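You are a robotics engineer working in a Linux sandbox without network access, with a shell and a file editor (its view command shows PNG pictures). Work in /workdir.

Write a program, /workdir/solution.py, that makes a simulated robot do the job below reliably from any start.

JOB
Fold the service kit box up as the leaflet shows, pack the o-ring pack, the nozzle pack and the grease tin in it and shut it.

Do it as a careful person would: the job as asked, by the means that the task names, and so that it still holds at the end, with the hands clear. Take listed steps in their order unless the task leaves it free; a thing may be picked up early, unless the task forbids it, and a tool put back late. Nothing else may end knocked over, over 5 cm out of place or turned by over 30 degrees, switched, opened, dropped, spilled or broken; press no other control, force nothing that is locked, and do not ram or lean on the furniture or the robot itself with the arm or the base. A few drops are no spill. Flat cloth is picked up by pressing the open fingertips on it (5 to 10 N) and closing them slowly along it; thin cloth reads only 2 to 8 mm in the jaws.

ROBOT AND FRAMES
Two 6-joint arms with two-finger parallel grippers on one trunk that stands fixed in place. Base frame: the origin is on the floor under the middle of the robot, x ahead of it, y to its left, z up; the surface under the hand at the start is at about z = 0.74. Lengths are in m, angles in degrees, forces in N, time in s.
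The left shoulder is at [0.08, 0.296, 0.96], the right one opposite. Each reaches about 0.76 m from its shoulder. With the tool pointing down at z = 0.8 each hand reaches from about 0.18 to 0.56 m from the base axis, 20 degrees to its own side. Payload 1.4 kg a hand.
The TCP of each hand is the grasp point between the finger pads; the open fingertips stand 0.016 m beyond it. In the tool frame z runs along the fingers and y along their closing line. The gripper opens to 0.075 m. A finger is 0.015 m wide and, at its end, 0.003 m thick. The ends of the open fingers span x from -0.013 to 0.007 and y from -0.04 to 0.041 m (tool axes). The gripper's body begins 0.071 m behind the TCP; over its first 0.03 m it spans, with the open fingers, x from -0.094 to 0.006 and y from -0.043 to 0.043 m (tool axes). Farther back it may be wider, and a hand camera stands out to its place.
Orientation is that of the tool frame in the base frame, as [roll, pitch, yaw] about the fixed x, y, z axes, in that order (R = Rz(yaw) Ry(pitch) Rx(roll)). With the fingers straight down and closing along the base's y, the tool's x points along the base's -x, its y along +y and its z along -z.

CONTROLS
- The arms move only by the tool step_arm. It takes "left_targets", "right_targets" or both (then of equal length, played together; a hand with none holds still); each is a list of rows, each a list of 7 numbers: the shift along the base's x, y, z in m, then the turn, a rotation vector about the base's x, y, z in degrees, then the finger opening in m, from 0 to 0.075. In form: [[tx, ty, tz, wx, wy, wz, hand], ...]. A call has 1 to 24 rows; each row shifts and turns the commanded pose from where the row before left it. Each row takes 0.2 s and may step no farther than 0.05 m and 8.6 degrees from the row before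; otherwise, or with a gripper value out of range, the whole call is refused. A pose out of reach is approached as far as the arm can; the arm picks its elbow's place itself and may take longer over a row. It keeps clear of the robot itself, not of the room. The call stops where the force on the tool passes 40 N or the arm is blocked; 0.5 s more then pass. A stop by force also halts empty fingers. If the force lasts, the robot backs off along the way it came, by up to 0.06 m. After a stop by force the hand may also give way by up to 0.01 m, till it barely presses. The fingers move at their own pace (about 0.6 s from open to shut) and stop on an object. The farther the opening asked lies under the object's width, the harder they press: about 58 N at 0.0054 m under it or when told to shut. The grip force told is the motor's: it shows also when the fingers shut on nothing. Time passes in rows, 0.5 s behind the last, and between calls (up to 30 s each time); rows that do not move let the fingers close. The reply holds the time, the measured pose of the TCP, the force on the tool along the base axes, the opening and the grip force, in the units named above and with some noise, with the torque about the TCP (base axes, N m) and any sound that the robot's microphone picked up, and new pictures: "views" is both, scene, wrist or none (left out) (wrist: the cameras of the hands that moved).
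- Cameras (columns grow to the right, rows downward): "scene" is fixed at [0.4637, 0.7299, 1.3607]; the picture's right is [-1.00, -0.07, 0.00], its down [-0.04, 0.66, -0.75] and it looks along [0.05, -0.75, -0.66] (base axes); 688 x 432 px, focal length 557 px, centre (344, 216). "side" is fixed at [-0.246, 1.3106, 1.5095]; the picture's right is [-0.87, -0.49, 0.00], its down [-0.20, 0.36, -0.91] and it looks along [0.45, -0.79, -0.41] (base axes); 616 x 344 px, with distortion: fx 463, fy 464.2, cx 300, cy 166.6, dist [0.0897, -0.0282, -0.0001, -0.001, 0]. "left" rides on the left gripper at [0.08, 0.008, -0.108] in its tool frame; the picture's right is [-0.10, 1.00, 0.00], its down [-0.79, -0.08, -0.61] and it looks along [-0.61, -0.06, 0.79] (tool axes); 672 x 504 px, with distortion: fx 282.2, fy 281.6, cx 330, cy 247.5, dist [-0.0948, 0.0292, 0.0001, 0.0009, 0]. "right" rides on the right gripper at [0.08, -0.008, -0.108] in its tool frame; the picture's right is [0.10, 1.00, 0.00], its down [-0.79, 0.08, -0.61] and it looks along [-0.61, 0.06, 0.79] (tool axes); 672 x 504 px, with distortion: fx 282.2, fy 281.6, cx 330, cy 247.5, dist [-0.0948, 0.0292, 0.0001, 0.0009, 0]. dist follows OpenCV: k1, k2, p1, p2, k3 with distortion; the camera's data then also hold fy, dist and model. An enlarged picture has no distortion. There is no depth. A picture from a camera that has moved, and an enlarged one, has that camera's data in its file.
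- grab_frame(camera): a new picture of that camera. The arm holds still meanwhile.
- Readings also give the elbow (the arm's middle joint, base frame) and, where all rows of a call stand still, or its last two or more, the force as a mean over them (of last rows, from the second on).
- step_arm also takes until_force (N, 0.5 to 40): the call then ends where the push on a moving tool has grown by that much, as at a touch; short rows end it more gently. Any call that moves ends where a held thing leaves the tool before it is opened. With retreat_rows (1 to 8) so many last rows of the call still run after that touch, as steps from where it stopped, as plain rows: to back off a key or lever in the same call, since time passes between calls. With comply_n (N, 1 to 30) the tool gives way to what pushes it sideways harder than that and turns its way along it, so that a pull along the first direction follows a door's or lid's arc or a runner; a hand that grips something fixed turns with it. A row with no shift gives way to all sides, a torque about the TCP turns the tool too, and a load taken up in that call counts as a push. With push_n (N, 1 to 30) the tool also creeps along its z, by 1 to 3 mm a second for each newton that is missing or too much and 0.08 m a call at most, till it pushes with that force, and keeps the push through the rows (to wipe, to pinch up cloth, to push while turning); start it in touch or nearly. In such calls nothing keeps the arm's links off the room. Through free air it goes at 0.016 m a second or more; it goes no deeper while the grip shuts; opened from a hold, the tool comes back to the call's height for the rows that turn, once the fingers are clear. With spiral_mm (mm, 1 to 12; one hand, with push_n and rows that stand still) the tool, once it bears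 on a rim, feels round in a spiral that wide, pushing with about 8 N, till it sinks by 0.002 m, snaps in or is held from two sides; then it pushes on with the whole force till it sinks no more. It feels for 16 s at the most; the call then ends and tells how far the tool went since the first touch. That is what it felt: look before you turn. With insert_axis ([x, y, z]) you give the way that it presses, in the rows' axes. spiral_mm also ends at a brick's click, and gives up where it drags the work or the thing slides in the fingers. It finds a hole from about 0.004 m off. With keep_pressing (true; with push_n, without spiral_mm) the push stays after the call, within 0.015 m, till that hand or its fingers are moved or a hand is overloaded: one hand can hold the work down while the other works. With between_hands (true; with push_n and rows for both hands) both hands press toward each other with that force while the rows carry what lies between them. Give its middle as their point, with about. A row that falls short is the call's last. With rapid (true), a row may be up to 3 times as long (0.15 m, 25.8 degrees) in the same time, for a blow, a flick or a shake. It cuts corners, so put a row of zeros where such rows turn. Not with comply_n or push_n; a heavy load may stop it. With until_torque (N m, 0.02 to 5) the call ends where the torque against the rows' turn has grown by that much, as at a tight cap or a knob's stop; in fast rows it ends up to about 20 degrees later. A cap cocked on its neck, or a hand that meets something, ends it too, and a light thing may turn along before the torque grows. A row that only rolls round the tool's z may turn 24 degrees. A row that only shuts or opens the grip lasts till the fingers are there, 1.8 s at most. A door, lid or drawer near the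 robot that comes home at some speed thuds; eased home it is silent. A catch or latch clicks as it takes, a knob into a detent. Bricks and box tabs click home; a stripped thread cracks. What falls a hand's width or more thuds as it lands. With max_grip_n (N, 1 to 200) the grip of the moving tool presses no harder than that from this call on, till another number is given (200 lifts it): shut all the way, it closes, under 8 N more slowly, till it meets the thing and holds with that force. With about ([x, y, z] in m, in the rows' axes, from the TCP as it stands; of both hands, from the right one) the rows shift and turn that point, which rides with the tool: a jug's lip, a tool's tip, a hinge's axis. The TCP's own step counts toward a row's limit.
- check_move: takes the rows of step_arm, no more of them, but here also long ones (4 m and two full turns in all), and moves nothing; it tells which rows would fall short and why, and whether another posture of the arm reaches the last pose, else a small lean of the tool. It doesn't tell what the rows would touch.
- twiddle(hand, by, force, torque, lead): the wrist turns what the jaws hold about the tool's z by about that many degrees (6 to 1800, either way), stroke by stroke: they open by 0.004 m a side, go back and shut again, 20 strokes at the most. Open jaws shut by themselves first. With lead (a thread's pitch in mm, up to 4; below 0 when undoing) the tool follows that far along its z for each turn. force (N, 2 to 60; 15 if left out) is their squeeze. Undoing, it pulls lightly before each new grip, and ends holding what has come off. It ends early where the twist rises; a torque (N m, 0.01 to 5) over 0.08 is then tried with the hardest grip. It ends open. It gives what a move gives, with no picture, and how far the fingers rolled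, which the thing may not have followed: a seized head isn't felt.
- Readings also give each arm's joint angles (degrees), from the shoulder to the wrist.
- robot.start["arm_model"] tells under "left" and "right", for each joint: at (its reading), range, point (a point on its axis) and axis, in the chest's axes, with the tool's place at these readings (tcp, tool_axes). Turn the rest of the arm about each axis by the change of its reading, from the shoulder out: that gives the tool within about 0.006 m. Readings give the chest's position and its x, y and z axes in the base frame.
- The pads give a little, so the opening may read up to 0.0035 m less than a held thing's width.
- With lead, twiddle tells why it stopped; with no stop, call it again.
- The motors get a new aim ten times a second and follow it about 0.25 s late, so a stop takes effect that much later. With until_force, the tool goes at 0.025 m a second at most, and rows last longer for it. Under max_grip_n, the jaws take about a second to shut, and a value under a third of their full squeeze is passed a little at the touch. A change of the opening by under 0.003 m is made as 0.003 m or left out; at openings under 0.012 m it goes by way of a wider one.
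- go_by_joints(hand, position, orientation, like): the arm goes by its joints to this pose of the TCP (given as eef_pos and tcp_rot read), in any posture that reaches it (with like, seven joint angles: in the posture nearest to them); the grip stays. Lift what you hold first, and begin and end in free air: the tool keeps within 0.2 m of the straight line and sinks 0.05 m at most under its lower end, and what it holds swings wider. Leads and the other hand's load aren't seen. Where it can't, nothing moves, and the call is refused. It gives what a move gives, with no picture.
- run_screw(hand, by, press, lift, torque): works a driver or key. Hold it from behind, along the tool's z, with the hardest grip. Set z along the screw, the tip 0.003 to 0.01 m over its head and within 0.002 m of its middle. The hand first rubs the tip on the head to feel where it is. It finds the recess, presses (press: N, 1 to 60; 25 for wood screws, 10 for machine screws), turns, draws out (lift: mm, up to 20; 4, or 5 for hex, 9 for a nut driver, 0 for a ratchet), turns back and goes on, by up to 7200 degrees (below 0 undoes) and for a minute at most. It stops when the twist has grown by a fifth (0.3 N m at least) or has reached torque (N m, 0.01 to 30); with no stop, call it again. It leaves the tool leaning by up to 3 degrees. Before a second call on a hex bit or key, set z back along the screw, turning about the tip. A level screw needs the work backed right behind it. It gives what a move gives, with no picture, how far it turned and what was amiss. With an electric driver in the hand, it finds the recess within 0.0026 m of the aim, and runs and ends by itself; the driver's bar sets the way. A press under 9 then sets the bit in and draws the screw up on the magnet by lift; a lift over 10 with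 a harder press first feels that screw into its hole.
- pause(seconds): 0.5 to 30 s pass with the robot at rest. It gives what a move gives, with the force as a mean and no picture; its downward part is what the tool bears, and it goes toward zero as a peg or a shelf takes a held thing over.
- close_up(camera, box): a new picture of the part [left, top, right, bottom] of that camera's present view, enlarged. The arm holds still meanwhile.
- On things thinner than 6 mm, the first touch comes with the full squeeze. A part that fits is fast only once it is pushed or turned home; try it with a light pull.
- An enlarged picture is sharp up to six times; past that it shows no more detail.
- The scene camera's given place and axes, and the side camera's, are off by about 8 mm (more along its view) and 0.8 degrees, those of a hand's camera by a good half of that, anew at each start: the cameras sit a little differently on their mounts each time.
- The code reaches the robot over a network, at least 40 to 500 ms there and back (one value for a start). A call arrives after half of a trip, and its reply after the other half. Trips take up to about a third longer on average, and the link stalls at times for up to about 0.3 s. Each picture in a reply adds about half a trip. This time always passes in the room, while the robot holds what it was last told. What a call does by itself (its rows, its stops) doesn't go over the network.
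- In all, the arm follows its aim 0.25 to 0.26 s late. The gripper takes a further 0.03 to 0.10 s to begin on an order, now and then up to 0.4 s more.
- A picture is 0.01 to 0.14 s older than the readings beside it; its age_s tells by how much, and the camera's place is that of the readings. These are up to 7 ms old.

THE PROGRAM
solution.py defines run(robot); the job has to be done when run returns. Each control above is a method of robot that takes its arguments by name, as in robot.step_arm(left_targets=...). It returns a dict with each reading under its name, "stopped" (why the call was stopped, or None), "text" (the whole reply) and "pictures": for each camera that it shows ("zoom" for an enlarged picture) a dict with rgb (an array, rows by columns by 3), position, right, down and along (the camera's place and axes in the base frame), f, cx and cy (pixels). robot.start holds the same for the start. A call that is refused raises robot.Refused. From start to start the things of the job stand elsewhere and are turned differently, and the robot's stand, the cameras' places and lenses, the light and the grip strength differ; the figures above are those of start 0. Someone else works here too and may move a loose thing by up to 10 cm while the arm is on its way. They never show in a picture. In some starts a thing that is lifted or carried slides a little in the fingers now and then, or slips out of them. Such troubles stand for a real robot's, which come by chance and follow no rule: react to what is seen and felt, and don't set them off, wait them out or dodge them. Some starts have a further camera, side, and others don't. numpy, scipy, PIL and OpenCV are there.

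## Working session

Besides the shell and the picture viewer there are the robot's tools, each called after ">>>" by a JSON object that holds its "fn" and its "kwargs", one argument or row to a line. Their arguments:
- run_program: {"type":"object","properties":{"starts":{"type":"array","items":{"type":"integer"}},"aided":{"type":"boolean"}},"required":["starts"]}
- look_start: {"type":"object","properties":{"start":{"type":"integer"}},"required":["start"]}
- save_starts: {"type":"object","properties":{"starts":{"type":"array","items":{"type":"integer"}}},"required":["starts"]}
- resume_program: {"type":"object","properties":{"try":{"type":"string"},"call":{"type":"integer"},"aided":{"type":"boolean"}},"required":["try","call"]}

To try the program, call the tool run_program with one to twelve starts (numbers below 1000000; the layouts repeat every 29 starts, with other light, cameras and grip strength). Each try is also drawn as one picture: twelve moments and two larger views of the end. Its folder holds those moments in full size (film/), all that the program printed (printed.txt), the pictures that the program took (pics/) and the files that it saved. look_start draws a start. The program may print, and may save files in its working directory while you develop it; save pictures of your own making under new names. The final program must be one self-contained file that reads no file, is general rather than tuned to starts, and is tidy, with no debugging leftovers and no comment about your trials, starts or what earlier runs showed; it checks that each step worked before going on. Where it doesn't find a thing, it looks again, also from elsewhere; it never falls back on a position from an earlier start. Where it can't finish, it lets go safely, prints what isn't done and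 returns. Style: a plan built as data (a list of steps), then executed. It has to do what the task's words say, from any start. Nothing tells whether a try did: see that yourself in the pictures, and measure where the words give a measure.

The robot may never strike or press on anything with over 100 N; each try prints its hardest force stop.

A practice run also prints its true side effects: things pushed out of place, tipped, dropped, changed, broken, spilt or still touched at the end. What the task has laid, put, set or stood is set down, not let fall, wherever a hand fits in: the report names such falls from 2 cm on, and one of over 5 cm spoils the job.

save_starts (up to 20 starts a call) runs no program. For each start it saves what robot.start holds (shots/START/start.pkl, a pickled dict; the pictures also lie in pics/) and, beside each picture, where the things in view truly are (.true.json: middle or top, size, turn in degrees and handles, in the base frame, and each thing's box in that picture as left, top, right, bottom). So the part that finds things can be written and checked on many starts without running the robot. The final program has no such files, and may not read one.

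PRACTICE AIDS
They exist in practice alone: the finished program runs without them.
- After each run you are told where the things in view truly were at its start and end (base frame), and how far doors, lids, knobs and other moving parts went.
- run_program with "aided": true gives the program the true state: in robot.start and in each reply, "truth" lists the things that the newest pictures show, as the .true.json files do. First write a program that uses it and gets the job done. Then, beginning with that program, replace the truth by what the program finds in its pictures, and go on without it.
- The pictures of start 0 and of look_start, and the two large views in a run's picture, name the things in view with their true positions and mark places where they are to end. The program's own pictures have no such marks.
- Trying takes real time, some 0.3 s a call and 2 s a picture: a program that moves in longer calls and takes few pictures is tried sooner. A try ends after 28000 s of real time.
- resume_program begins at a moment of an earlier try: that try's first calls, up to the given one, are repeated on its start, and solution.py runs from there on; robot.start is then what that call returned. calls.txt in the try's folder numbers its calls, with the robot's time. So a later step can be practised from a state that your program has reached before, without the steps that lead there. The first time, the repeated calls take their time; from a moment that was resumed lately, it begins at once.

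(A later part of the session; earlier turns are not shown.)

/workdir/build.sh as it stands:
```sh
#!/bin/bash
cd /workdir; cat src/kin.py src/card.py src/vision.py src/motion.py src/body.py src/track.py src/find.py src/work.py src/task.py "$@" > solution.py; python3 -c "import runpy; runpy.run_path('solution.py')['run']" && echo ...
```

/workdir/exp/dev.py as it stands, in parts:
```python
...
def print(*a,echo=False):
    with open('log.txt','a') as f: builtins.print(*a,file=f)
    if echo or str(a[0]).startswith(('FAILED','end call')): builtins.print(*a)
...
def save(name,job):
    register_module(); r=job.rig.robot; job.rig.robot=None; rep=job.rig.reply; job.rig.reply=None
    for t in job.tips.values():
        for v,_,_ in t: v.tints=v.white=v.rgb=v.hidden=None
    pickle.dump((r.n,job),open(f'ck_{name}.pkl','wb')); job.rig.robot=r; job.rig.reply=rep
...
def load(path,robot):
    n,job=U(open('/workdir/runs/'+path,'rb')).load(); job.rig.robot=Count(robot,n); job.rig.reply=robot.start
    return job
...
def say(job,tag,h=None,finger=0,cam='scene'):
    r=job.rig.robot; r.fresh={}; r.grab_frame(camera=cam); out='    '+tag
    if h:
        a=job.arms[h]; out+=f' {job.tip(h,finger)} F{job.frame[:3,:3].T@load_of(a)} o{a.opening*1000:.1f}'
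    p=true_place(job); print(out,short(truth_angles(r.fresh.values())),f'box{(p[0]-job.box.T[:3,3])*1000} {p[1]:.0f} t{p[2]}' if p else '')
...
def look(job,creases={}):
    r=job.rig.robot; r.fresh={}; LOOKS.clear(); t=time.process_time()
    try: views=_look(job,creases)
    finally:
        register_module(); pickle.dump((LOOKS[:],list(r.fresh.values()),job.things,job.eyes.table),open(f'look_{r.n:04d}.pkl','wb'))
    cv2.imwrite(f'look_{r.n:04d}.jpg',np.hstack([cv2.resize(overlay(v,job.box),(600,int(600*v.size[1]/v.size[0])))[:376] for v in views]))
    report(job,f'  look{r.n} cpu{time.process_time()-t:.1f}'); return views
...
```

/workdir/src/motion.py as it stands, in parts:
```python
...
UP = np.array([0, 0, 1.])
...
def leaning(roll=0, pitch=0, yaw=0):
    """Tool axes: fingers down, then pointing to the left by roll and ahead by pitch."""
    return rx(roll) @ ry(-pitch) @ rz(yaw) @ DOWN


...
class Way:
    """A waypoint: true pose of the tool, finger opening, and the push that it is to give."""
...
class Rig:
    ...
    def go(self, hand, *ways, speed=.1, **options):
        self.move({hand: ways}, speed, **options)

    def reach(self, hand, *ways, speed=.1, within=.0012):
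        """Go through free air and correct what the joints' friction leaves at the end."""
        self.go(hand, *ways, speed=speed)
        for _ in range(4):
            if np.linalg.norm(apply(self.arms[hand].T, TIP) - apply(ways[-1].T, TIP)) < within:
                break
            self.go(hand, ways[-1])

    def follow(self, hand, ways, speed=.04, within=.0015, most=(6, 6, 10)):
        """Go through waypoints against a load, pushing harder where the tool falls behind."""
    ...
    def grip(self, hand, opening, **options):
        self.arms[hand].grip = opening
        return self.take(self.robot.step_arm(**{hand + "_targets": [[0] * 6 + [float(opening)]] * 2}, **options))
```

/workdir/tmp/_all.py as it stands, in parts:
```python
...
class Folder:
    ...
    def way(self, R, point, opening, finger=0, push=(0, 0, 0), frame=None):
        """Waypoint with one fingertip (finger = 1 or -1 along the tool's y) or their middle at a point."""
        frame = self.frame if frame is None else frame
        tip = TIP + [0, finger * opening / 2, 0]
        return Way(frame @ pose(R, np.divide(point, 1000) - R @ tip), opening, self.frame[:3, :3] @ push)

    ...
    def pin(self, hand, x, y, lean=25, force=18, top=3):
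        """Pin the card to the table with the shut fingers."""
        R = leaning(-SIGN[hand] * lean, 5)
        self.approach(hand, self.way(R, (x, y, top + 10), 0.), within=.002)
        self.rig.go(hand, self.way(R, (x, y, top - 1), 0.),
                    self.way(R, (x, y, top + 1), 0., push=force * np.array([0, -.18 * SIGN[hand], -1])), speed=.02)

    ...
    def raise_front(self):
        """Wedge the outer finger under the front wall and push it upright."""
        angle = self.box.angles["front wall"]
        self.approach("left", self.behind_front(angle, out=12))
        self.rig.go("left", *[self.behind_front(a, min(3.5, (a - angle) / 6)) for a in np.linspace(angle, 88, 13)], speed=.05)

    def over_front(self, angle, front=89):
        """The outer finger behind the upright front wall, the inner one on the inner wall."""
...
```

```bash
cd /workdir; cat > tmp/lg.sh <<'E'
#!/bin/bash
# lg.sh run [from-step]
sed -n "/^\[${2:-0}\]/,\$p" /workdir/runs/$1/log.txt | grep -v "^cost" | sed 's/ cpu[0-9.]*//; s/trust/tr/; s/; the commanded pose is now the measured one//; s/ tilt0\b//g; s/ (the readings are from after the stop)//; s/   */ /g' | cut -c1-${3:-210}
E
chmod +x tmp/lg.sh; tmp/lg.sh 057_start2 3; echo; tmp/lg.sh 057_start9 3 | sed 's/ !.*//'
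```

```text
[3] lay the blank straight call 30 real64
 look44 t60 tr1.00 box[370.7 -0.7] -3.9 || off[ 1.3 -0.3] -0.1 true: 
 look60 t84 tr1.00 box[370.7 -0.5] -3.9 || off[ 1.3 -0.5] -0.1 true: 
 look73 t107 tr1.00 box[370.6 -0.8] -3.9 || off[ 1.4 -0.2] -0.1 true: 
 look86 t129 tr1.00 box[370.5 -0.7] -3.9 || off[ 1.5 -0.3] -0.1 true: 
 look99 t151 tr1.00 box[370.5 -0.5] -3.8 || off[ 1.5 -0.5] -0.2 true: 
 look112 t174 tr1.00 box[370.7 -0.6] -3.8 || off[ 1.3 -0.4] -0.2 true: 
 look128 t200 tr1.00 box[370.5 -0.6] -3.7 || off[ 1.5 -0.4] -0.3 true: 
FAILED lay the blank straight

[3] lay the blank straight call 66 real145
 look80 t121 tr0.99 box[369.7 -7. ] 7.3 || off[4.3 7. ] 1.4 true:
 look93 t145 tr0.98 box[373. -1.9] 3.7 || off[4. 6.9] 1.4 true:
 look109 t172 tr0.98 box[372.9 -1.8] 3.5 || off[4.1 6.8] 1.1 true:
 look122 t195 tr0.98 box[373.1 -1.7] 3.3 || off[4.9 7.7] 1.3 true:
 look135 t219 tr0.98 box[373.4 -1.4] 3.0 || off[4.6 7.4] 1.0 true:
[4] make room for folding call 135 real342
 o-ring pack m0.65 [389. 267. 740.] 120
 look152 t245 tr0.98 box[373.6 -1.1] 3.0 || off[4.4 7.1] 1.0 true:
 nozzle pack m0.74 [ 431. -250. 740.] 78
 look169 t271 tr0.98 box[373.4 -0.8] 3.0 || off[4.6 6.8] 1.0 true:
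[5] calibrate close to the blank call 169 real414
 survey [12, 12] [1, 1] [0.5 0.3 0.4 0.3 0.6 0.8 0.3 1. 0.8 0.2 0.5 0.8 0.4 0.2 0.2 0.6 0.8 0.8 0.4 1.5 0.6 0.3 0.6 0.9]
 surveyed t327 tr0.98 box[369.2 -1.3] 3.2 || off[8.8 7.3] 0.8 true:
 look211 t327 tr0.99 box[369.2 -1.3] 3.2 || off[8.8 7.3] 0.8 true:
[6] lift the right side call 211 real500
 look231 t379 tr0.99 box[368. -5.2] 3.6 RS=8 || off[8. 8.2] 1.0 true:
[7] lift the left side call 231 real579
 look265 t481 tr0.91 box[363.5 -8.2] 3.7 LS=11 RS=82 || off[8.5 7.2] 0.8 true:
[9] stand the left side up call 265 real755
 look291 t550 tr0.86 box[364. -8.8] 3.6 LS=83 RS=82 || off[9. 7.8] 1.0 true:
[10] fold the left front ear in call 291 real813
 look312 t614 tr0.86 box[365.9 -11.4] 3.3 LS=84 LFE=85 RS=83 || off[8.1 7.4] 0.7 true:
[11] fold the left back ear in call 312 real870
 look334 t679 tr0.88 box[365.3 -12.4] 3.3 LS=84 LFE=85 LBE=87 RS=82 || off[8.7 7.4] 0.7 true:
[12] fold the right front ear in call 334 real916
 look358 t746 tr0.88 box[365.4 -9.7] 3.6 LS=83 LFE=85 LBE=87 RS=84 RFE=90 || off[8.6 6.7] 0.9 true:
[13] fold the right back ear in call 358 real964
 look382 t813 tr0.89 box[365.7 -8.4] 4.0 LS=83 LFE=85 LBE=87 RS=84 RFE=90 RBE=91 || off[8.3 7.4] 1.1 true:
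[14] turn the front to the left call 382 real1011
 look397 t840 tr0.88 box[362.1 43.1] -89.3 LS=83 LFE=85 LBE=86 RS=84 RFE=90 RBE=90 || off[6.9 5.9] 1.0 true:
 look413 t868 tr0.86 box[371. 49.2] -89.8 LS=83 LFE=85 LBE=86 RS=83 RFE=90 RBE=90 || off[7. 6.8] 1.0 true:
[15] lift the front wall call 413 real1050
 look433 t912 tr0.87 box[370.4 47.4] -89.8 FW=13 LS=83 LFE=85 LBE=86 RS=83 RFE=90 RBE=90 || off[7.6 6.6] 1.0 true:
[16] bend the front wall's top call 433 real1079
 look462 t983 tr0.85 box[374.1 50.9] -89.3 FW=12 WT=64 LS=83 LFE=89 LBE=84 RS=83 RFE=89 RBE=90 || off[6.9 7.1] 1.0 true:
[17] lock the front wall call 462 real1134
 look511 t1057 tr0.79 box[376.2 48.9] -89.2 FW=91 WT=82 IW=96 LS=88 LFE=89 LBE=83 RS=88 RFE=89 RBE=88 || off[6.8 7.1] 0.9 true: WT=70 IW=108 RBE=91
[18] bring the left wing within reach call 511 real1191
 look524 t1078 tr0.70 box[368.3 128.3] -90.5 FW=91 WT=82 IW=96 LS=86 LFE=89 LBE=83 RS=87 RFE=89 RBE=89 || off[5.7 6.7] 1.1 true: IW=58 WT=59 FW=53
[19] raise the back wall and fold the left wing call 524 real1206
raise the back wall and fold the left wing: the pictures do not show the box clearly
[20] bring the right wing within reach call 557 real1265
bring the right wing within reach: the pictures do not show the box clearly
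[21] fold the right wing call 573 real1288
fold the right wing: the pictures do not show the box clearly
[22] bring the tuck within reach call 604 real1376
bring the tuck within reach: the pictures do not show the box clearly
[23] fold the tuck call 620 real1421
fold the tuck: the pictures do not show the box clearly
[24] bring the box between the hands call 649 real1523
bring the box between the hands: the pictures do not show the box clearly
[25] pack the o-ring pack call 665 real1563
 o-ring pack m0.77 [520. 251. 740.] 0
pack the o-ring pack: the pictures do not show the box clearly
[26] pack the nozzle pack call 691 real1626
 nozzle pack m0.85 [ 418. -326. 740.] 0
pack the nozzle pack: the pictures do not show the box clearly
[27] pack the grease tin call 715 real1684
 grease tin m0.74 [ 523. -273. 740.] 0
pack the grease tin: the pictures do not show the box clearly
[28] shut the box call 743 real1753
shut the box: the pictures do not show the box clearly
end call 788 real1870
```

```bash
cd /workdir; tmp/lg.sh 057_start6 3 | sed 's/ !.*//' | grep -v "^\[[0-9]\]\|^\[1[0-3]"; echo; tmp/lg.sh 057_start12 5 | sed 's/ !.*//'| grep -v "^\[[0-9]\]\|^\[1[0-3]"; ls runs/057_start6/film; cat > tmp/fm.py <<'E'
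import cv2,numpy as np,sys,glob
# fm.py cols width files...
c,w=int(sys.argv[1]),int(sys.argv[2]); ims=[cv2.imread(g) for f in sys.argv[3:] for g in sorted(glob.glob('/workdir/runs/'+f))]
h=int(w*ims[0].shape[0]/ims[0].shape[1]); ims=[cv2.resize(i,(w,h),interpolation=cv2.INTER_AREA) for i in ims]; ims+=[ims[0]*0]*(-len(ims)%c)
cv2.imwrite('/workdir/tmp/a.png',np.vstack([np.hstack(ims[i:i+c]) for i in range(0,len(ims),c)]))
E
```

```text
 look44 t66 tr0.99 box[375.6 -0.8] 4.6 || off[ 1.4 -10.2] -1.2 true:
 look58 t91 tr0.99 box[375.9 -0.4] 3.3 || off[ 1.1 -10.6] -1.0 true:
 look70 t113 tr0.99 box[375.8 -0.2] 3.1 || off[ 1.2 -10.8] -1.4 true:
 look84 t137 tr0.99 box[375.7 -0.1] 2.7 || off[ 1.3 -10.9] -1.0 true:
 survey [12, 12] [1, 1] [0.4 0.3 0.3 0.4 0.6 0.6 0.2 1.4 0.9 0.1 0.7 0.5 0.2 0.1 0.5 0.3 0.5 0.7 0.5 1.1 0.7 0.4 0.5 0.3]
 surveyed t194 tr0.99 box[373.6 -1.3] 3.0 || off[ 3.4 -9.7] -1.2 true:
 look126 t194 tr0.99 box[373.6 -1.3] 3.0 || off[ 3.4 -9.7] -1.2 true:
 look141 t241 tr1.00 box[373.5 -4.2] 2.9 RS=10 || off[ 3.5 -8.8] -1.7 true:
 look175 t344 tr0.93 box[365.5 -7.5] 3.4 IW=3 LS=11 RS=83 || off[ 3.5 -8.5] -1.7 true: IW=-0
 look202 t414 tr0.87 box[369.2 -3.9] 3.2 IW=3 LS=83 RS=83 || off[ 3.8 -9.1] -1.5 true: IW=-0
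 look227 t482 tr0.88 box[374. -4.1] 1.0 LS=84 LFE=90 RS=83 || off[ 3. -8.9] -1.6 true:
 look252 t551 tr0.89 box[373.9 -5.7] 0.7 LS=84 LFE=90 LBE=91 RS=83 || off[ 3.1 -9.3] -1.3 true:
 look278 t621 tr0.89 box[373.9 -4. ] 0.8 LS=83 LFE=89 LBE=91 RS=84 RFE=85 || off[ 3.1 -10. ] -1.3 true:
 look302 t690 tr0.90 box[372.3 -1.3] 0.4 LS=83 LFE=89 LBE=91 RS=83 RFE=85 RBE=90 || off[ 3.7 -9.7] -1.5 true:
[14] turn the front to the left call 302 real925
 look318 t718 tr0.84 box[371.2 46.2] -89.8 LS=84 LFE=90 LBE=89 RS=83 RFE=85 RBE=89 || off[ 3.8 -10.2] -1.4 true:
[15] lift the front wall call 318 real944
 call 330 ['left hand out of reach, approached as far as the arm can: row 10 (row 10: the arm would meet the other arm; short by 0.004 m and 2.0 degrees)']
 look338 t763 tr0.84 box[370.6 45.9] -89.8 LS=84 LFE=90 LBE=89 RS=83 RFE=85 RBE=89 || off[ 4.4 -9.9] -1.4 true:
 call 350 ['left hand out of reach, approached as far as the arm can: row 9 (row 9: the arm would meet the other arm; short by 0.011 m and 2.0 degrees)']
lift the front wall: a hand fell short of its way
 call 351 ['left hand out of reach, approached as far as the arm can: row 5 (row 5: the arm would meet the other arm; short by 0.012 m and 0.0 degrees)']
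 call 353 ['left hand out of reach, approached as far as the arm can: row 2 (row 2: the arm would meet the other arm; short by 0.034 m and 1.0 degrees)']
 call 354 ['right hand out of reach, approached as far as the arm can: row 3 (row 3: the arm would meet the other arm; short by 0.01 m and 0.0 degrees)']
 call 355 ['left hand out of reach, approached as far as the arm can: row 3 (row 3: the arm would meet the other arm; short by 0.026 m and 0.0 degrees)']
 call 356 ['right hand out of reach, approached as far as the arm can: row 4 (row 4: the arm would meet the other arm; short by 0.032 m and 0.0 degrees)']
 call 357 ['right hand out of reach, approached as far as the arm can: row 2 (row 2: the arm would meet the other arm; short by 0.02 m and 1.0 degrees)']
lift the front wall: a hand fell short of its way
 call 376 ['left hand out of reach, approached as far as the arm can: row 11 (row 11: the arm would meet the other arm; short by 0.01 m and 2.0 degrees)']
lift the front wall: a hand fell short of its way
 call 377 ['left hand out of reach, approached as far as the arm can: row 5 (row 5: the arm would meet the other arm; short by 0.012 m and 0.0 degrees)']
 call 382 ['heard: thud']
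lift the front wall: the pictures do not show the box clearly
FAILED lift the front wall

 survey [12, 12] [1, 1] [0.3 0.1 0.2 0.4 0.5 0.5 0.6 1.3 0.9 0.4 0.8 0.4 0.4 0.2 0.6 0.2 0.6 1. 0.5 1. 0.7 0.4 0.6 0.6]
 surveyed t211 tr1.00 box[374.8 -2.2] -0.6 || off[-3.8 1.2] 0.6 true:
 look144 t211 tr1.00 box[374.7 -2.2] -0.6 || off[-3.7 1.2] 0.6 true:
 look160 t259 tr1.00 box[375.3 -5.6] -0.4 RS=7 || off[-3.3 1.6] 0.4 true: 
 look195 t364 tr0.90 box[376. -7.1] 0.0 LS=12 RS=83 || off[-4. 1.1] 0.6 true: 
 look218 t430 tr0.85 box[374.2 -4.8] -0.1 LS=83 RS=83 || off[-4.2 0.8] 0.1 true: 
 look240 t496 tr0.84 box[374.7 -7.5] 0.2 LS=83 LFE=86 RS=83 || off[-3.7 1.5] 0.3 true: 
 look267 t567 tr0.85 box[374.9 -8.1] 0.3 LS=83 LFE=86 LBE=90 RS=83 || off[-3.9 1.1] 0.3 true: 
 look291 t634 tr0.86 box[376.4 -3.4] -0.2 LS=83 LFE=86 LBE=89 RS=83 RFE=95 || off[-3.4 0.4] 0.2 true: 
 look316 t704 tr0.87 box[376.7 -2.4] -0.0 LS=83 LFE=86 LBE=89 RS=83 RFE=95 RBE=91 || off[-3.7 0.4] 0.0 true: 
[14] turn the front to the left call 316 real944
 look330 t730 tr0.90 box[361.3 43.6] -89.9 LS=84 LFE=86 LBE=89 RS=83 RFE=95 RBE=90 || off[-4.3 0.4] 0.5 true: 
 look349 t762 tr0.90 box[363.9 47.9] -90.3 LS=83 LFE=86 LBE=89 RS=83 RFE=95 RBE=90 || off[-4.9 0.1] 0.3 true: 
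 look367 t793 tr0.90 box[363.4 49.8] -90.4 LS=83 LFE=86 LBE=89 RS=83 RFE=95 RBE=90 || off[-4.4 0.2] 0.4 true: 
FAILED turn the front to the left
00_0s.png
01_35s.png
02_56s.png
03_95s.png
04_137s.png
05_179s.png
06_257s.png
07_333s.png
08_474s.png
09_676s.png
10_752s.png
11_855s.png
```

```bash
cd /workdir; ls exp | tr '\n' ' '; cat exp/e32.py; grep -h -B6 -A3 "click" runs/0[345]*/printed.txt | cut -c1-200 | tail -32; python3 tmp/fm.py 1 1500 057_start9/look_0511.jpg 057_start9/look_0524.jpg
```

```text
dev.py dev_old.py e1.py e10.py e11.py e12.py e13.py e14.py e15.py e16.py e17.py e18.py e19.py e2.py e20.py e21.py e22.py e23.py e24.py e25.py e26.py e27.py e28.py e29.py e3.py e30.py e31.py e32.py e33.py e34.py e35.py e36.py e4.py e5.py e6.py e7.py e8.py e9.py x1.py def run(robot):
    rig,box=load('045_start2/ck_pinched.pkl',robot); f=Folder(rig,box)
    print(robot.start['left_grip_force'])
    def at(z,op,push=0,roll=0): return f.way(leaning(roll),(0,71,z),op,1,(0,0,-push))
    for z in (9,6,6,6):
        op=rig.arms['left'].opening+.008
        rig.grip('left',op); 
        rig.go('left',at(z,op,1),speed=.02); f.say('loose','left',1)
        rig.grip('left',0.); f.say(f'grip {rig.reply["left_grip_force"]}','left',1)
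    handzoom(rig,'left',f.box.at(-60,-50,10),.04)
    rig.grip('left',.04); f.say('open','left',1)
    save('locked',rig,f.box)
57.1
loose [ 0.7 71.7  8.6] F[ 0.2 -0.3 -0.3] o23.0 IW=73 FW=88 WT=88 RFE=90 LFE=90 RBE=89 LBE=89 RS=89 LS=89 box[ 1.   1.  -0.5] -88 t0
grip 45.9 [ 1.6 61.   9.1] F[ 0.3  0.3 -0.2] o8.5 IW=108 FW=90 WT=72 RFE=90 LFE=90 RBE=89 LBE=89 RS=88 LS=88 box[ 1.7 -9.1  0.5] -89 t0
  call 412 ['heard: click, click']
loose [-0.4 71.   4.8] F[ 0.1  0.1 -0.2] o16.6 FW=90 IW=98 WT=80 RFE=90 LFE=90 RBE=89 LBE=89 RS=89 LS=89 box[ 2.8 -7.1  0.5] -89 t0
grip 57.2 [-0.1 67.3  4.5] F[-0.2  0.1 -0.4] o8.5 FW=90 IW=99 WT=81 RFE=90 LFE=90 RBE=89 LBE=89 RS=89 LS=89 box[ 2.8 -5.1  0.5] -89 t0
loose [-1.6 70.3  4.2] F[ 0.1  0.3 -0.2] o16.3 FW=89 IW=98 WT=81 RFE=90 LFE=90 RBE=89 LBE=89 RS=89 LS=89 box[ 2.8 -5.1  0.5] -89 t0
```

View /workdir/tmp/a.png

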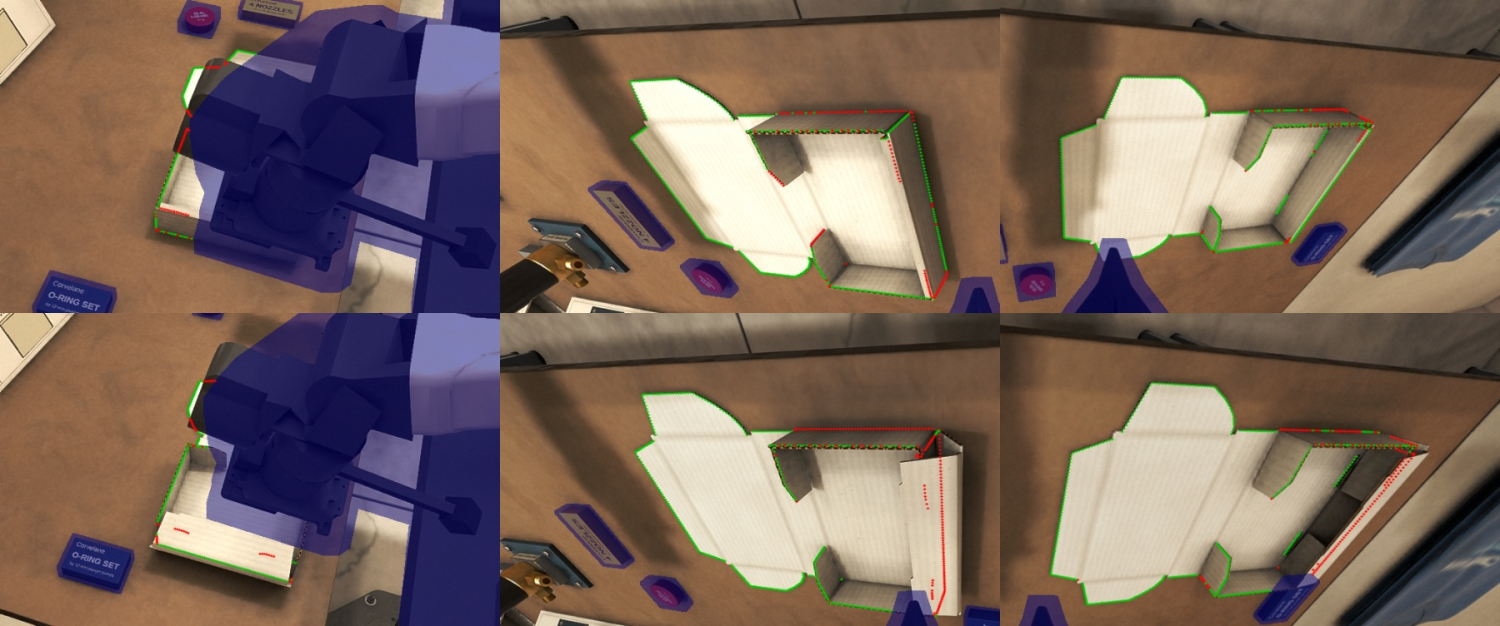

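```bash
cd /workdir; cat > exp/x2.py <<'E'
def run(robot):
    job=load('057_start9/ck_17.pkl',robot); self=job; rig=job.rig
    self.pin("right", 0, -25, 35)
    self.raise_front(); say(job,'raised','left',1)
    self.rig.go("left", self.over_front(48), speed=.03)
    self.rig.follow("left", [self.over_front(a) for a in (55, 70, 85, 95, 105, 115, 130, 145, 160, 172)], .03); say(job,'over','left',-1)
    save('over',job); print('call',rig.robot.n)
    self.rig.grip("left", .023); say(job,'23','left',1)
    self.rig.reach("left", self.way(leaning(), (0, 65.6, 18), .023), speed=.02); say(job,'at','left')
    for k in range(2):
        self.rig.grip("left", 0., max_grip_n=7); say(job,f'pinch {rig.reply["left_grip_force"]}','left')
        for z,p in ((12,4),(8,8),(7,10)):
            self.rig.go("left", self.way(leaning(), (0, 65.6, z), 0.,0,-p*UP), speed=.02); say(job,'wipe','left')
        self.rig.go("left", Way(self.arms['left'].T,0.))
        self.rig.grip("left", .018, max_grip_n=200); say(job,'open','left')
        self.rig.reach("left", self.way(leaning(), (0, 65.6, 18), .018), speed=.02)
    self.rig.grip("left", .03); self.box.angles |= {"front wall": 89, "wall top": 83, "inner wall": 96}
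    job.look()
E
./build.sh exp/dev.py exp/x2.py
```

```text
built
```

>>> {"fn": "resume_program", "kwargs": {
  "try": "057_start9",
  "call": 462,
  "aided": true
}}

```text
start 9: the program ran to its end; ended at 1098 s after 94 calls; force stops 0; side effects: none; picture: runs/058_start9/film.png
truly, at the start (base frame, m): service kit box middle [0.454, 0.074, 0.741], turned -61.0 degrees; o-ring pack middle [0.39, 0.275, 0.749], turned 121.0 degrees; service kit box inside top [0.455, 0.075, 0.743], turned -61.0 degrees; nozzle pack middle [0.442, -0.241, 0.749], turned -100.0 degrees; grease tin middle [0.608, -0.087, 0.749], turned -153.0 degrees; service kit box left front ear middle [0.319, 0.124, 0.741], turned to -0.0 degrees (shut 90.0, open 0.0); service kit box left side middle [0.401, 0.17, 0.741], turned to 0.0 degrees (shut 90.0, open 0.0); service kit box front wall middle [0.374, 0.03, 0.741], turned to -0.0 degrees (shut 90.0, open 0.0); service kit box wall top middle [0.351, 0.017, 0.741], turned to -0.0 degrees (shut 90.0, open 0.0); service kit box right front ear middle [0.424, -0.067, 0.741], turned to -0.0 degrees (shut 90.0, open 0.0); service kit box inner wall middle [0.329, 0.005, 0.741], turned to 0.0 degrees (shut 90.0, open 0.0); service kit box left back ear middle [0.481, 0.213, 0.741], turned to 0.0 degrees (shut 90.0, open 0.0); service kit box right side middle [0.507, -0.022, 0.741], turned to 0.0 degrees (shut 90.0, open 0.0); service kit box back wall middle [0.534, 0.118, 0.741], turned to -0.0 degrees (shut 90.0, open 0.0); service kit box left lid wing middle [0.565, 0.248, 0.741], turned to 0.0 degrees (shut 90.0, open 0.0); service kit box right back ear middle [0.586, 0.022, 0.741], turned to 0.0 degrees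 (shut 90.0, open 0.0)
truly, at the end (base frame, m): service kit box middle [0.383, 0.058, 0.741], turned -178.0 degrees; o-ring pack middle [0.522, 0.261, 0.749], turned -179.0 degrees; service kit box inside top [0.383, 0.057, 0.743], turned -178.0 degrees; nozzle pack middle [0.429, -0.317, 0.749], turned -179.0 degrees; grease tin middle [0.53, -0.264, 0.749], turned -153.0 degrees; service kit box wall top middle [0.38, 0.154, 0.78], turned to 64.6 degrees (shut 90.0, open 0.0); service kit box inner wall middle [0.381, 0.132, 0.793], turned to 37.7 degrees (shut 90.0, open 0.0); service kit box right front ear middle [0.32, 0.122, 0.767], turned to 88.9 degrees (shut 90.0, open 0.0); service kit box lid flap middle [0.392, -0.202, 0.741], turned to 0.0 degrees (shut 90.0, open 0.0); service kit box right lid wing middle [0.291, -0.126, 0.742], turned to 1.0 degrees (shut 90.0, open 0.0); service kit box front wall middle [0.38, 0.142, 0.759], turned to 51.6 degrees (shut 90.0, open 0.0); service kit box lid middle [0.39, -0.12, 0.742], turned to -0.0 degrees (shut 90.0, open 0.0); service kit box right side middle [0.294, 0.055, 0.764], turned to 83.6 degrees (shut 90.0, open 0.0); service kit box left front ear middle [0.441, 0.127, 0.767], turned to 89.0 degrees (shut 90.0, open 0.0); service kit box right back ear middle [0.322, -0.009, 0.767], turned to 91.4 degrees (shut 90.0, open 0.0); service kit box back wall middle [0.386, -0.033, 0.742], turned to 0.0 degrees (shut 90.0, open 0.0)
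truly, parts that move: service kit box left front ear turns from 90 (shut) to 0 (open) degrees: -0 at the start, -7.3 to 157.7 on the way, 89 at the end; service kit box left side turns from 90 (shut) to 0 (open) degrees: 0 at the start, -0.1 to 139.7 on the way, 89.6 at the end; service kit box front wall turns from 90 (shut) to 0 (open) degrees: -0 at the start, -0.3 to 90.2 on the way, 51.6 at the end; service kit box wall top turns from 90 (shut) to 0 (open) degrees: -0 at the start, -0.8 to 108.8 on the way, 64.6 at the end; service kit box right front ear turns from 90 (shut) to 0 (open) degrees: -0 at the start, -7 to 159.5 on the way, 88.9 at the end; service kit box inner wall turns from 90 (shut) to 0 (open) degrees: 0 at the start, -0.4 to 70.6 on the way, 37.7 at the end; service kit box left back ear turns from 90 (shut) to 0 (open) degrees: 0 at the start, -7.6 to 148.4 on the way, 84.6 at the end; service kit box right side turns from 90 (shut) to 0 (open) degrees: 0 at the start, -0.1 to 139.6 on the way, 83.6 at the end
```

```bash
cd /workdir; sed 's/ [LR][FB]E=[0-9]*//g' runs/058_*/log.txt | cut -c1-170
```

```text
    raised [-0.1 74.  39.4] F[ 0.9 -4.6  0.4] o75.0 WT=64 FW=83 RS=83 LS=88 box[10.9  7.1  1. ] 2 t0
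    over [-0.3 52.5 18.9] F[ 0.   0.1 -9. ] o17.9 WT=90 IW=71 FW=89 RS=89 LS=89 box[10.9  7.1  1. ] 1 t0
call 505
    23 [ 0.3 70.7  8.5] F[ 0.2  1.1 -3.3] o23.8 IW=62 FW=89 WT=96 RS=90 LS=90 box[10.9  7.1  1. ] 1 t0
  call 509 ['stopped in row 2 (left hand): the held thing left the tool; the commanded pose is now the measured one']
    at [ 1.  61.5 18.1] F[0.2 0.7 0.4] o23.0 IW=59 WT=96 FW=88 RS=90 LS=90 box[10.9  7.1  1. ] 1 t0
    pinch 7.2 [ 0.9 62.4 18.1] F[0.1 0.5 0.3] o20.4 IW=62 FW=89 WT=96 RS=90 LS=90 box[10.9  7.1  1. ] 1 t0
    wipe [ 1.4 61.8 17.2] F[ 0.1  0.3 -6.4] o20.2 IW=62 FW=89 WT=96 RS=90 LS=90 box[10.9  7.1  1. ] 1 t0
    wipe [ 1.3 61.8 16.7] F[  0.2   0.1 -12.1] o20.2 IW=62 FW=89 WT=96 RS=90 LS=90 box[10.9  7.1  1. ] 1 t0
    wipe [ 1.1 61.7 16. ] F[  0.1   0.1 -14.6] o20.4 IW=62 FW=89 WT=96 RS=90 LS=90 box[10.9  7.1  1. ] 1 t0
    open [ 2.  61.5 17.2] F[ 0.1 -0.1 -0.3] o19.9 IW=64 FW=89 WT=95 RS=90 LS=90 box[10.9  7.1  1. ] 1 t0
    pinch 7.1 [ 0.4 62.3 17.4] F[0.  0.7 0.5] o19.9 IW=66 FW=89 WT=93 RS=90 LS=90 box[10.9  8.1  1. ] 1 t0
    wipe [ 1.3 61.5 16.9] F[-0.   0.4 -6.4] o19.9 IW=66 FW=89 WT=93 RS=90 LS=90 box[10.9  8.1  1. ] 1 t0
    wipe [ 0.9 61.8 16.1] F[  0.    0.2 -12.2] o19.9 IW=66 FW=89 WT=93 RS=90 LS=90 box[10.9  8.1  1. ] 1 t0
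    wipe [ 1.  62.2 15.4] F[ -0.1   0.1 -14.7] o20.2 IW=66 FW=89 WT=93 RS=90 LS=90 box[10.9  8.1  1. ] 1 t0
    open [ 1.8 61.9 16.4] F[-0.1 -0.  -0.5] o19.9 IW=67 FW=89 WT=93 RS=90 LS=90 box[10.9  8.1  1. ] 1 t0
  look556 cpu2.2 t1097 trust0.67 box[376.   51.8] -88.9 FW=90 WT=83 IW=96 LS=83 RS=84 || off[7.  6.2] 1.2 true: WT=65 IW=38 FW=52 !o-r[-4.   3.8] 1 m0.64 tilt0 !noz[6.  3
```

```bash
cd /workdir; cat > exp/x2.py <<'E'
def run(robot):
    job=load('057_start9/ck_17.pkl',robot); self=job; rig=job.rig
    self.pin("right", 0, -25, 35)
    self.raise_front()
    self.rig.go("left", self.over_front(48), speed=.03)
    self.rig.follow("left", [self.over_front(a) for a in (55, 70, 85, 95, 105, 115, 130, 145, 158)], .03); say(job,'over','left',-1)
    self.rig.grip("left", .026); say(job,'23','left',1)
    self.rig.go("left", self.way(leaning(), (0, 71, 14), .026, 1), speed=.02); say(job,'at','left',1)
    for k in range(2):
        self.rig.grip("left", 0., max_grip_n=200); say(job,f'pinch {rig.reply["left_grip_force"]}','left')
        self.rig.go("left", self.way(leaning(), (0, 65.6, 12), 0.,0,-12*UP), speed=.03); say(job,'push','left')
        for f in (15,8,4):
            self.rig.grip("left", 0., max_grip_n=f); say(job,f'ease {rig.reply["left_grip_force"]}','left')
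        self.rig.go("left", Way(self.arms['left'].T,0.))
        self.rig.grip("left", .018, max_grip_n=200); say(job,'open','left')
        self.rig.reach("left", self.way(leaning(), (0, 65.6, 16), .018), speed=.02)
    self.rig.grip("left", .03); self.box.angles |= {"front wall": 89, "wall top": 83, "inner wall": 96}
    job.look()
E
./build.sh exp/dev.py exp/x2.py
```

```text
built
```

>>> {"fn": "resume_program", "kwargs": {
  "try": "057_start9",
  "call": 462,
  "aided": true
}}

```text
start 9: the program ran to its end; ended at 1086 s after 83 calls; force stops 0; side effects: none; picture: runs/059_start9/film.png
truly, at the start (base frame, m): service kit box middle [0.454, 0.074, 0.741], turned -61.0 degrees; o-ring pack middle [0.39, 0.275, 0.749], turned 121.0 degrees; service kit box inside top [0.455, 0.075, 0.743], turned -61.0 degrees; nozzle pack middle [0.442, -0.241, 0.749], turned -100.0 degrees; grease tin middle [0.608, -0.087, 0.749], turned -153.0 degrees; service kit box left front ear middle [0.319, 0.124, 0.741], turned to -0.0 degrees (shut 90.0, open 0.0); service kit box left side middle [0.401, 0.17, 0.741], turned to 0.0 degrees (shut 90.0, open 0.0); service kit box front wall middle [0.374, 0.03, 0.741], turned to -0.0 degrees (shut 90.0, open 0.0); service kit box wall top middle [0.351, 0.017, 0.741], turned to -0.0 degrees (shut 90.0, open 0.0); service kit box right front ear middle [0.424, -0.067, 0.741], turned to -0.0 degrees (shut 90.0, open 0.0); service kit box inner wall middle [0.329, 0.005, 0.741], turned to 0.0 degrees (shut 90.0, open 0.0); service kit box left back ear middle [0.481, 0.213, 0.741], turned to 0.0 degrees (shut 90.0, open 0.0); service kit box right side middle [0.507, -0.022, 0.741], turned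 to 0.0 degrees (shut 90.0, open 0.0); service kit box back wall middle [0.534, 0.118, 0.741], turned to -0.0 degrees (shut 90.0, open 0.0); service kit box left lid wing middle [0.565, 0.248, 0.741], turned to 0.0 degrees (shut 90.0, open 0.0); service kit box right back ear middle [0.586, 0.022, 0.741], turned to 0.0 degrees (shut 90.0, open 0.0)
truly, at the end (base frame, m): service kit box middle [0.383, 0.058, 0.741], turned -178.0 degrees; o-ring pack middle [0.522, 0.261, 0.749], turned -179.0 degrees; service kit box inside top [0.383, 0.056, 0.743], turned -178.0 degrees; nozzle pack middle [0.429, -0.317, 0.749], turned -179.0 degrees; grease tin middle [0.53, -0.264, 0.749], turned -153.0 degrees; service kit box wall top middle [0.381, 0.124, 0.787], turned to 88.4 degrees (shut 90.0, open 0.0); service kit box right front ear middle [0.322, 0.122, 0.764], turned to 89.6 degrees (shut 90.0, open 0.0); service kit box lid flap middle [0.391, -0.202, 0.742], turned to -0.0 degrees (shut 90.0, open 0.0); service kit box right lid wing middle [0.29, -0.126, 0.742], turned to 1.0 degrees (shut 90.0, open 0.0); service kit box front wall middle [0.381, 0.127, 0.764], turned to 89.3 degrees (shut 90.0, open 0.0); service kit box inner wall middle [0.381, 0.12, 0.765], turned to 90.7 degrees (shut 90.0, open 0.0); service kit box lid middle [0.388, -0.12, 0.742], turned to -0.0 degrees (shut 90.0, open 0.0); service kit box right side middle [0.296, 0.055, 0.764], turned to 89.0 degrees (shut 90.0, open 0.0); service kit box left front ear middle [0.439, 0.126, 0.764], turned to 89.6 degrees (shut 90.0, open 0.0); service kit box right back ear middle [0.323, -0.009, 0.764], turned to 91.4 degrees (shut 90.0, open 0.0); service kit box back wall middle [0.386, -0.034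, 0.742], turned to 0.0 degrees (shut 90.0, open 0.0)
truly, parts that move: service kit box left front ear turns from 90 (shut) to 0 (open) degrees: -0 at the start, -0 to 91.5 on the way, 89.6 at the end; service kit box left side turns from 90 (shut) to 0 (open) degrees: 0 at the start, 0 to 90.3 on the way, 89 at the end; service kit box front wall turns from 90 (shut) to 0 (open) degrees: -0 at the start, -0 to 90.6 on the way, 89.3 at the end; service kit box wall top turns from 90 (shut) to 0 (open) degrees: -0 at the start, -0 to 98.3 on the way, 88.4 at the end; service kit box right front ear turns from 90 (shut) to 0 (open) degrees: -0 at the start, -0 to 96 on the way, 89.6 at the end; service kit box inner wall turns from 90 (shut) to 0 (open) degrees: 0 at the start, 0 to 106.8 on the way, 90.7 at the end; service kit box left back ear turns from 90 (shut) to 0 (open) degrees: 0 at the start, 0 to 85.7 on the way, 84.8 at the end; service kit box right side turns from 90 (shut) to 0 (open) degrees: 0 at the start, 0 to 91.5 on the way, 89 at the end
```

```bash
cd /workdir; sed 's/ [LR][FB]E=[0-9]*//g' runs/059_*/log.txt | cut -c1-170
```

```text
  call 493 ['stopped in row 3 (left hand): the held thing left the tool; the commanded pose is now the measured one']
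    over [-0.2 48.  19.1] F[-0.3 -0.5 -3.6] o21.8 IW=57 WT=98 FW=89 RS=91 LS=90 box[9.9 7.1 1. ] 1 t0
    23 [-0.8 69.6 17. ] F[-0.3  0.1 -2.8] o26.3 IW=52 FW=89 WT=98 RS=91 LS=90 box[9.9 7.1 1. ] 1 t0
    at [ 0.2 70.5 16.8] F[ 0.1 -0.1 -1.3] o26.3 IW=52 FW=89 WT=98 RS=91 LS=90 box[9.9 7.1 1. ] 1 t0
    pinch 45.0 [-0.  59.5 16.6] F[-0.  -0.4 -1.4] o19.3 IW=73 FW=91 WT=87 RS=89 LS=89 box[9.9 7.1 1. ] 1 t0
    push [-0.9 65.5 15.2] F[  0.3  -0.3 -13.2] o8.7 IW=107 FW=90 WT=73 RS=88 LS=88 box[9.9 7.1 1. ] 1 t0
  call 508 ['heard: click, click']
    ease 17.7 [-0.7 65.2 14.5] F[  0.3  -0.2 -12.8] o9.0 IW=100 FW=90 WT=81 RS=89 LS=89 box[9.9 7.1 1. ] 1 t0
    ease 10.4 [-0.6 65.4 12.3] F[ -0.   -0.  -12.2] o9.5 IW=100 FW=90 WT=81 RS=89 LS=89 box[9.9 7.1 1. ] 1 t0
    ease 5.0 [-0.8 65.2  1.8] F[-0.4  0.7 -7.2] o9.5 FW=90 IW=96 WT=84 RS=89 LS=89 box[9.9 7.1 1. ] 1 t0
    open [-0.4 69.3  2.6] F[-0.1 -0.9 -0.5] o18.5 FW=90 IW=96 WT=84 RS=89 LS=89 box[9.9 7.1 1. ] 1 t0
    pinch 51.2 [ 1.2 66.7 16.3] F[-0.2 -0.3 -0.2] o8.7 IW=96 FW=90 WT=85 RS=89 LS=89 box[9.9 7.1 1. ] 1 t0
    push [ 0.  65.4 15.1] F[  0.1  -0.1 -13.6] o8.7 IW=96 FW=90 WT=85 RS=89 LS=89 box[9.9 7.1 1. ] 1 t0
    ease 17.2 [ 0.  65.5 15.1] F[  0.   -0.1 -13.6] o9.0 IW=96 FW=90 WT=85 RS=89 LS=89 box[9.9 7.1 1. ] 1 t0
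    ease 10.8 [ 0.  65.4 14.8] F[ -0.   -0.1 -13.5] o9.2 IW=96 FW=90 WT=85 RS=89 LS=89 box[9.9 7.1 1. ] 1 t0
    ease 5.5 [-0.4 65.8  2.5] F[ 0.1  0.5 -6.7] o9.5 FW=90 IW=92 WT=89 RS=89 LS=89 box[9.9 7.1 1. ] 1 t0
    open [-0.3 69.7  2.8] F[-0.1 -0.8 -0.3] o18.2 FW=89 IW=92 WT=89 RS=89 LS=89 box[9.9 7.1 1. ] 1 t0
  look545 cpu0.7 t1085 trust0.82 box[375.4  50.9] -89.1 FW=90 WT=83 IW=96 LS=89 RS=89 || off[7.6 7.1] 0.8 true: WT=88 IW=91 !o-r[-4.6  2.9] 1 m0.66 tilt0 !noz[5.4 2.9] 1 
```

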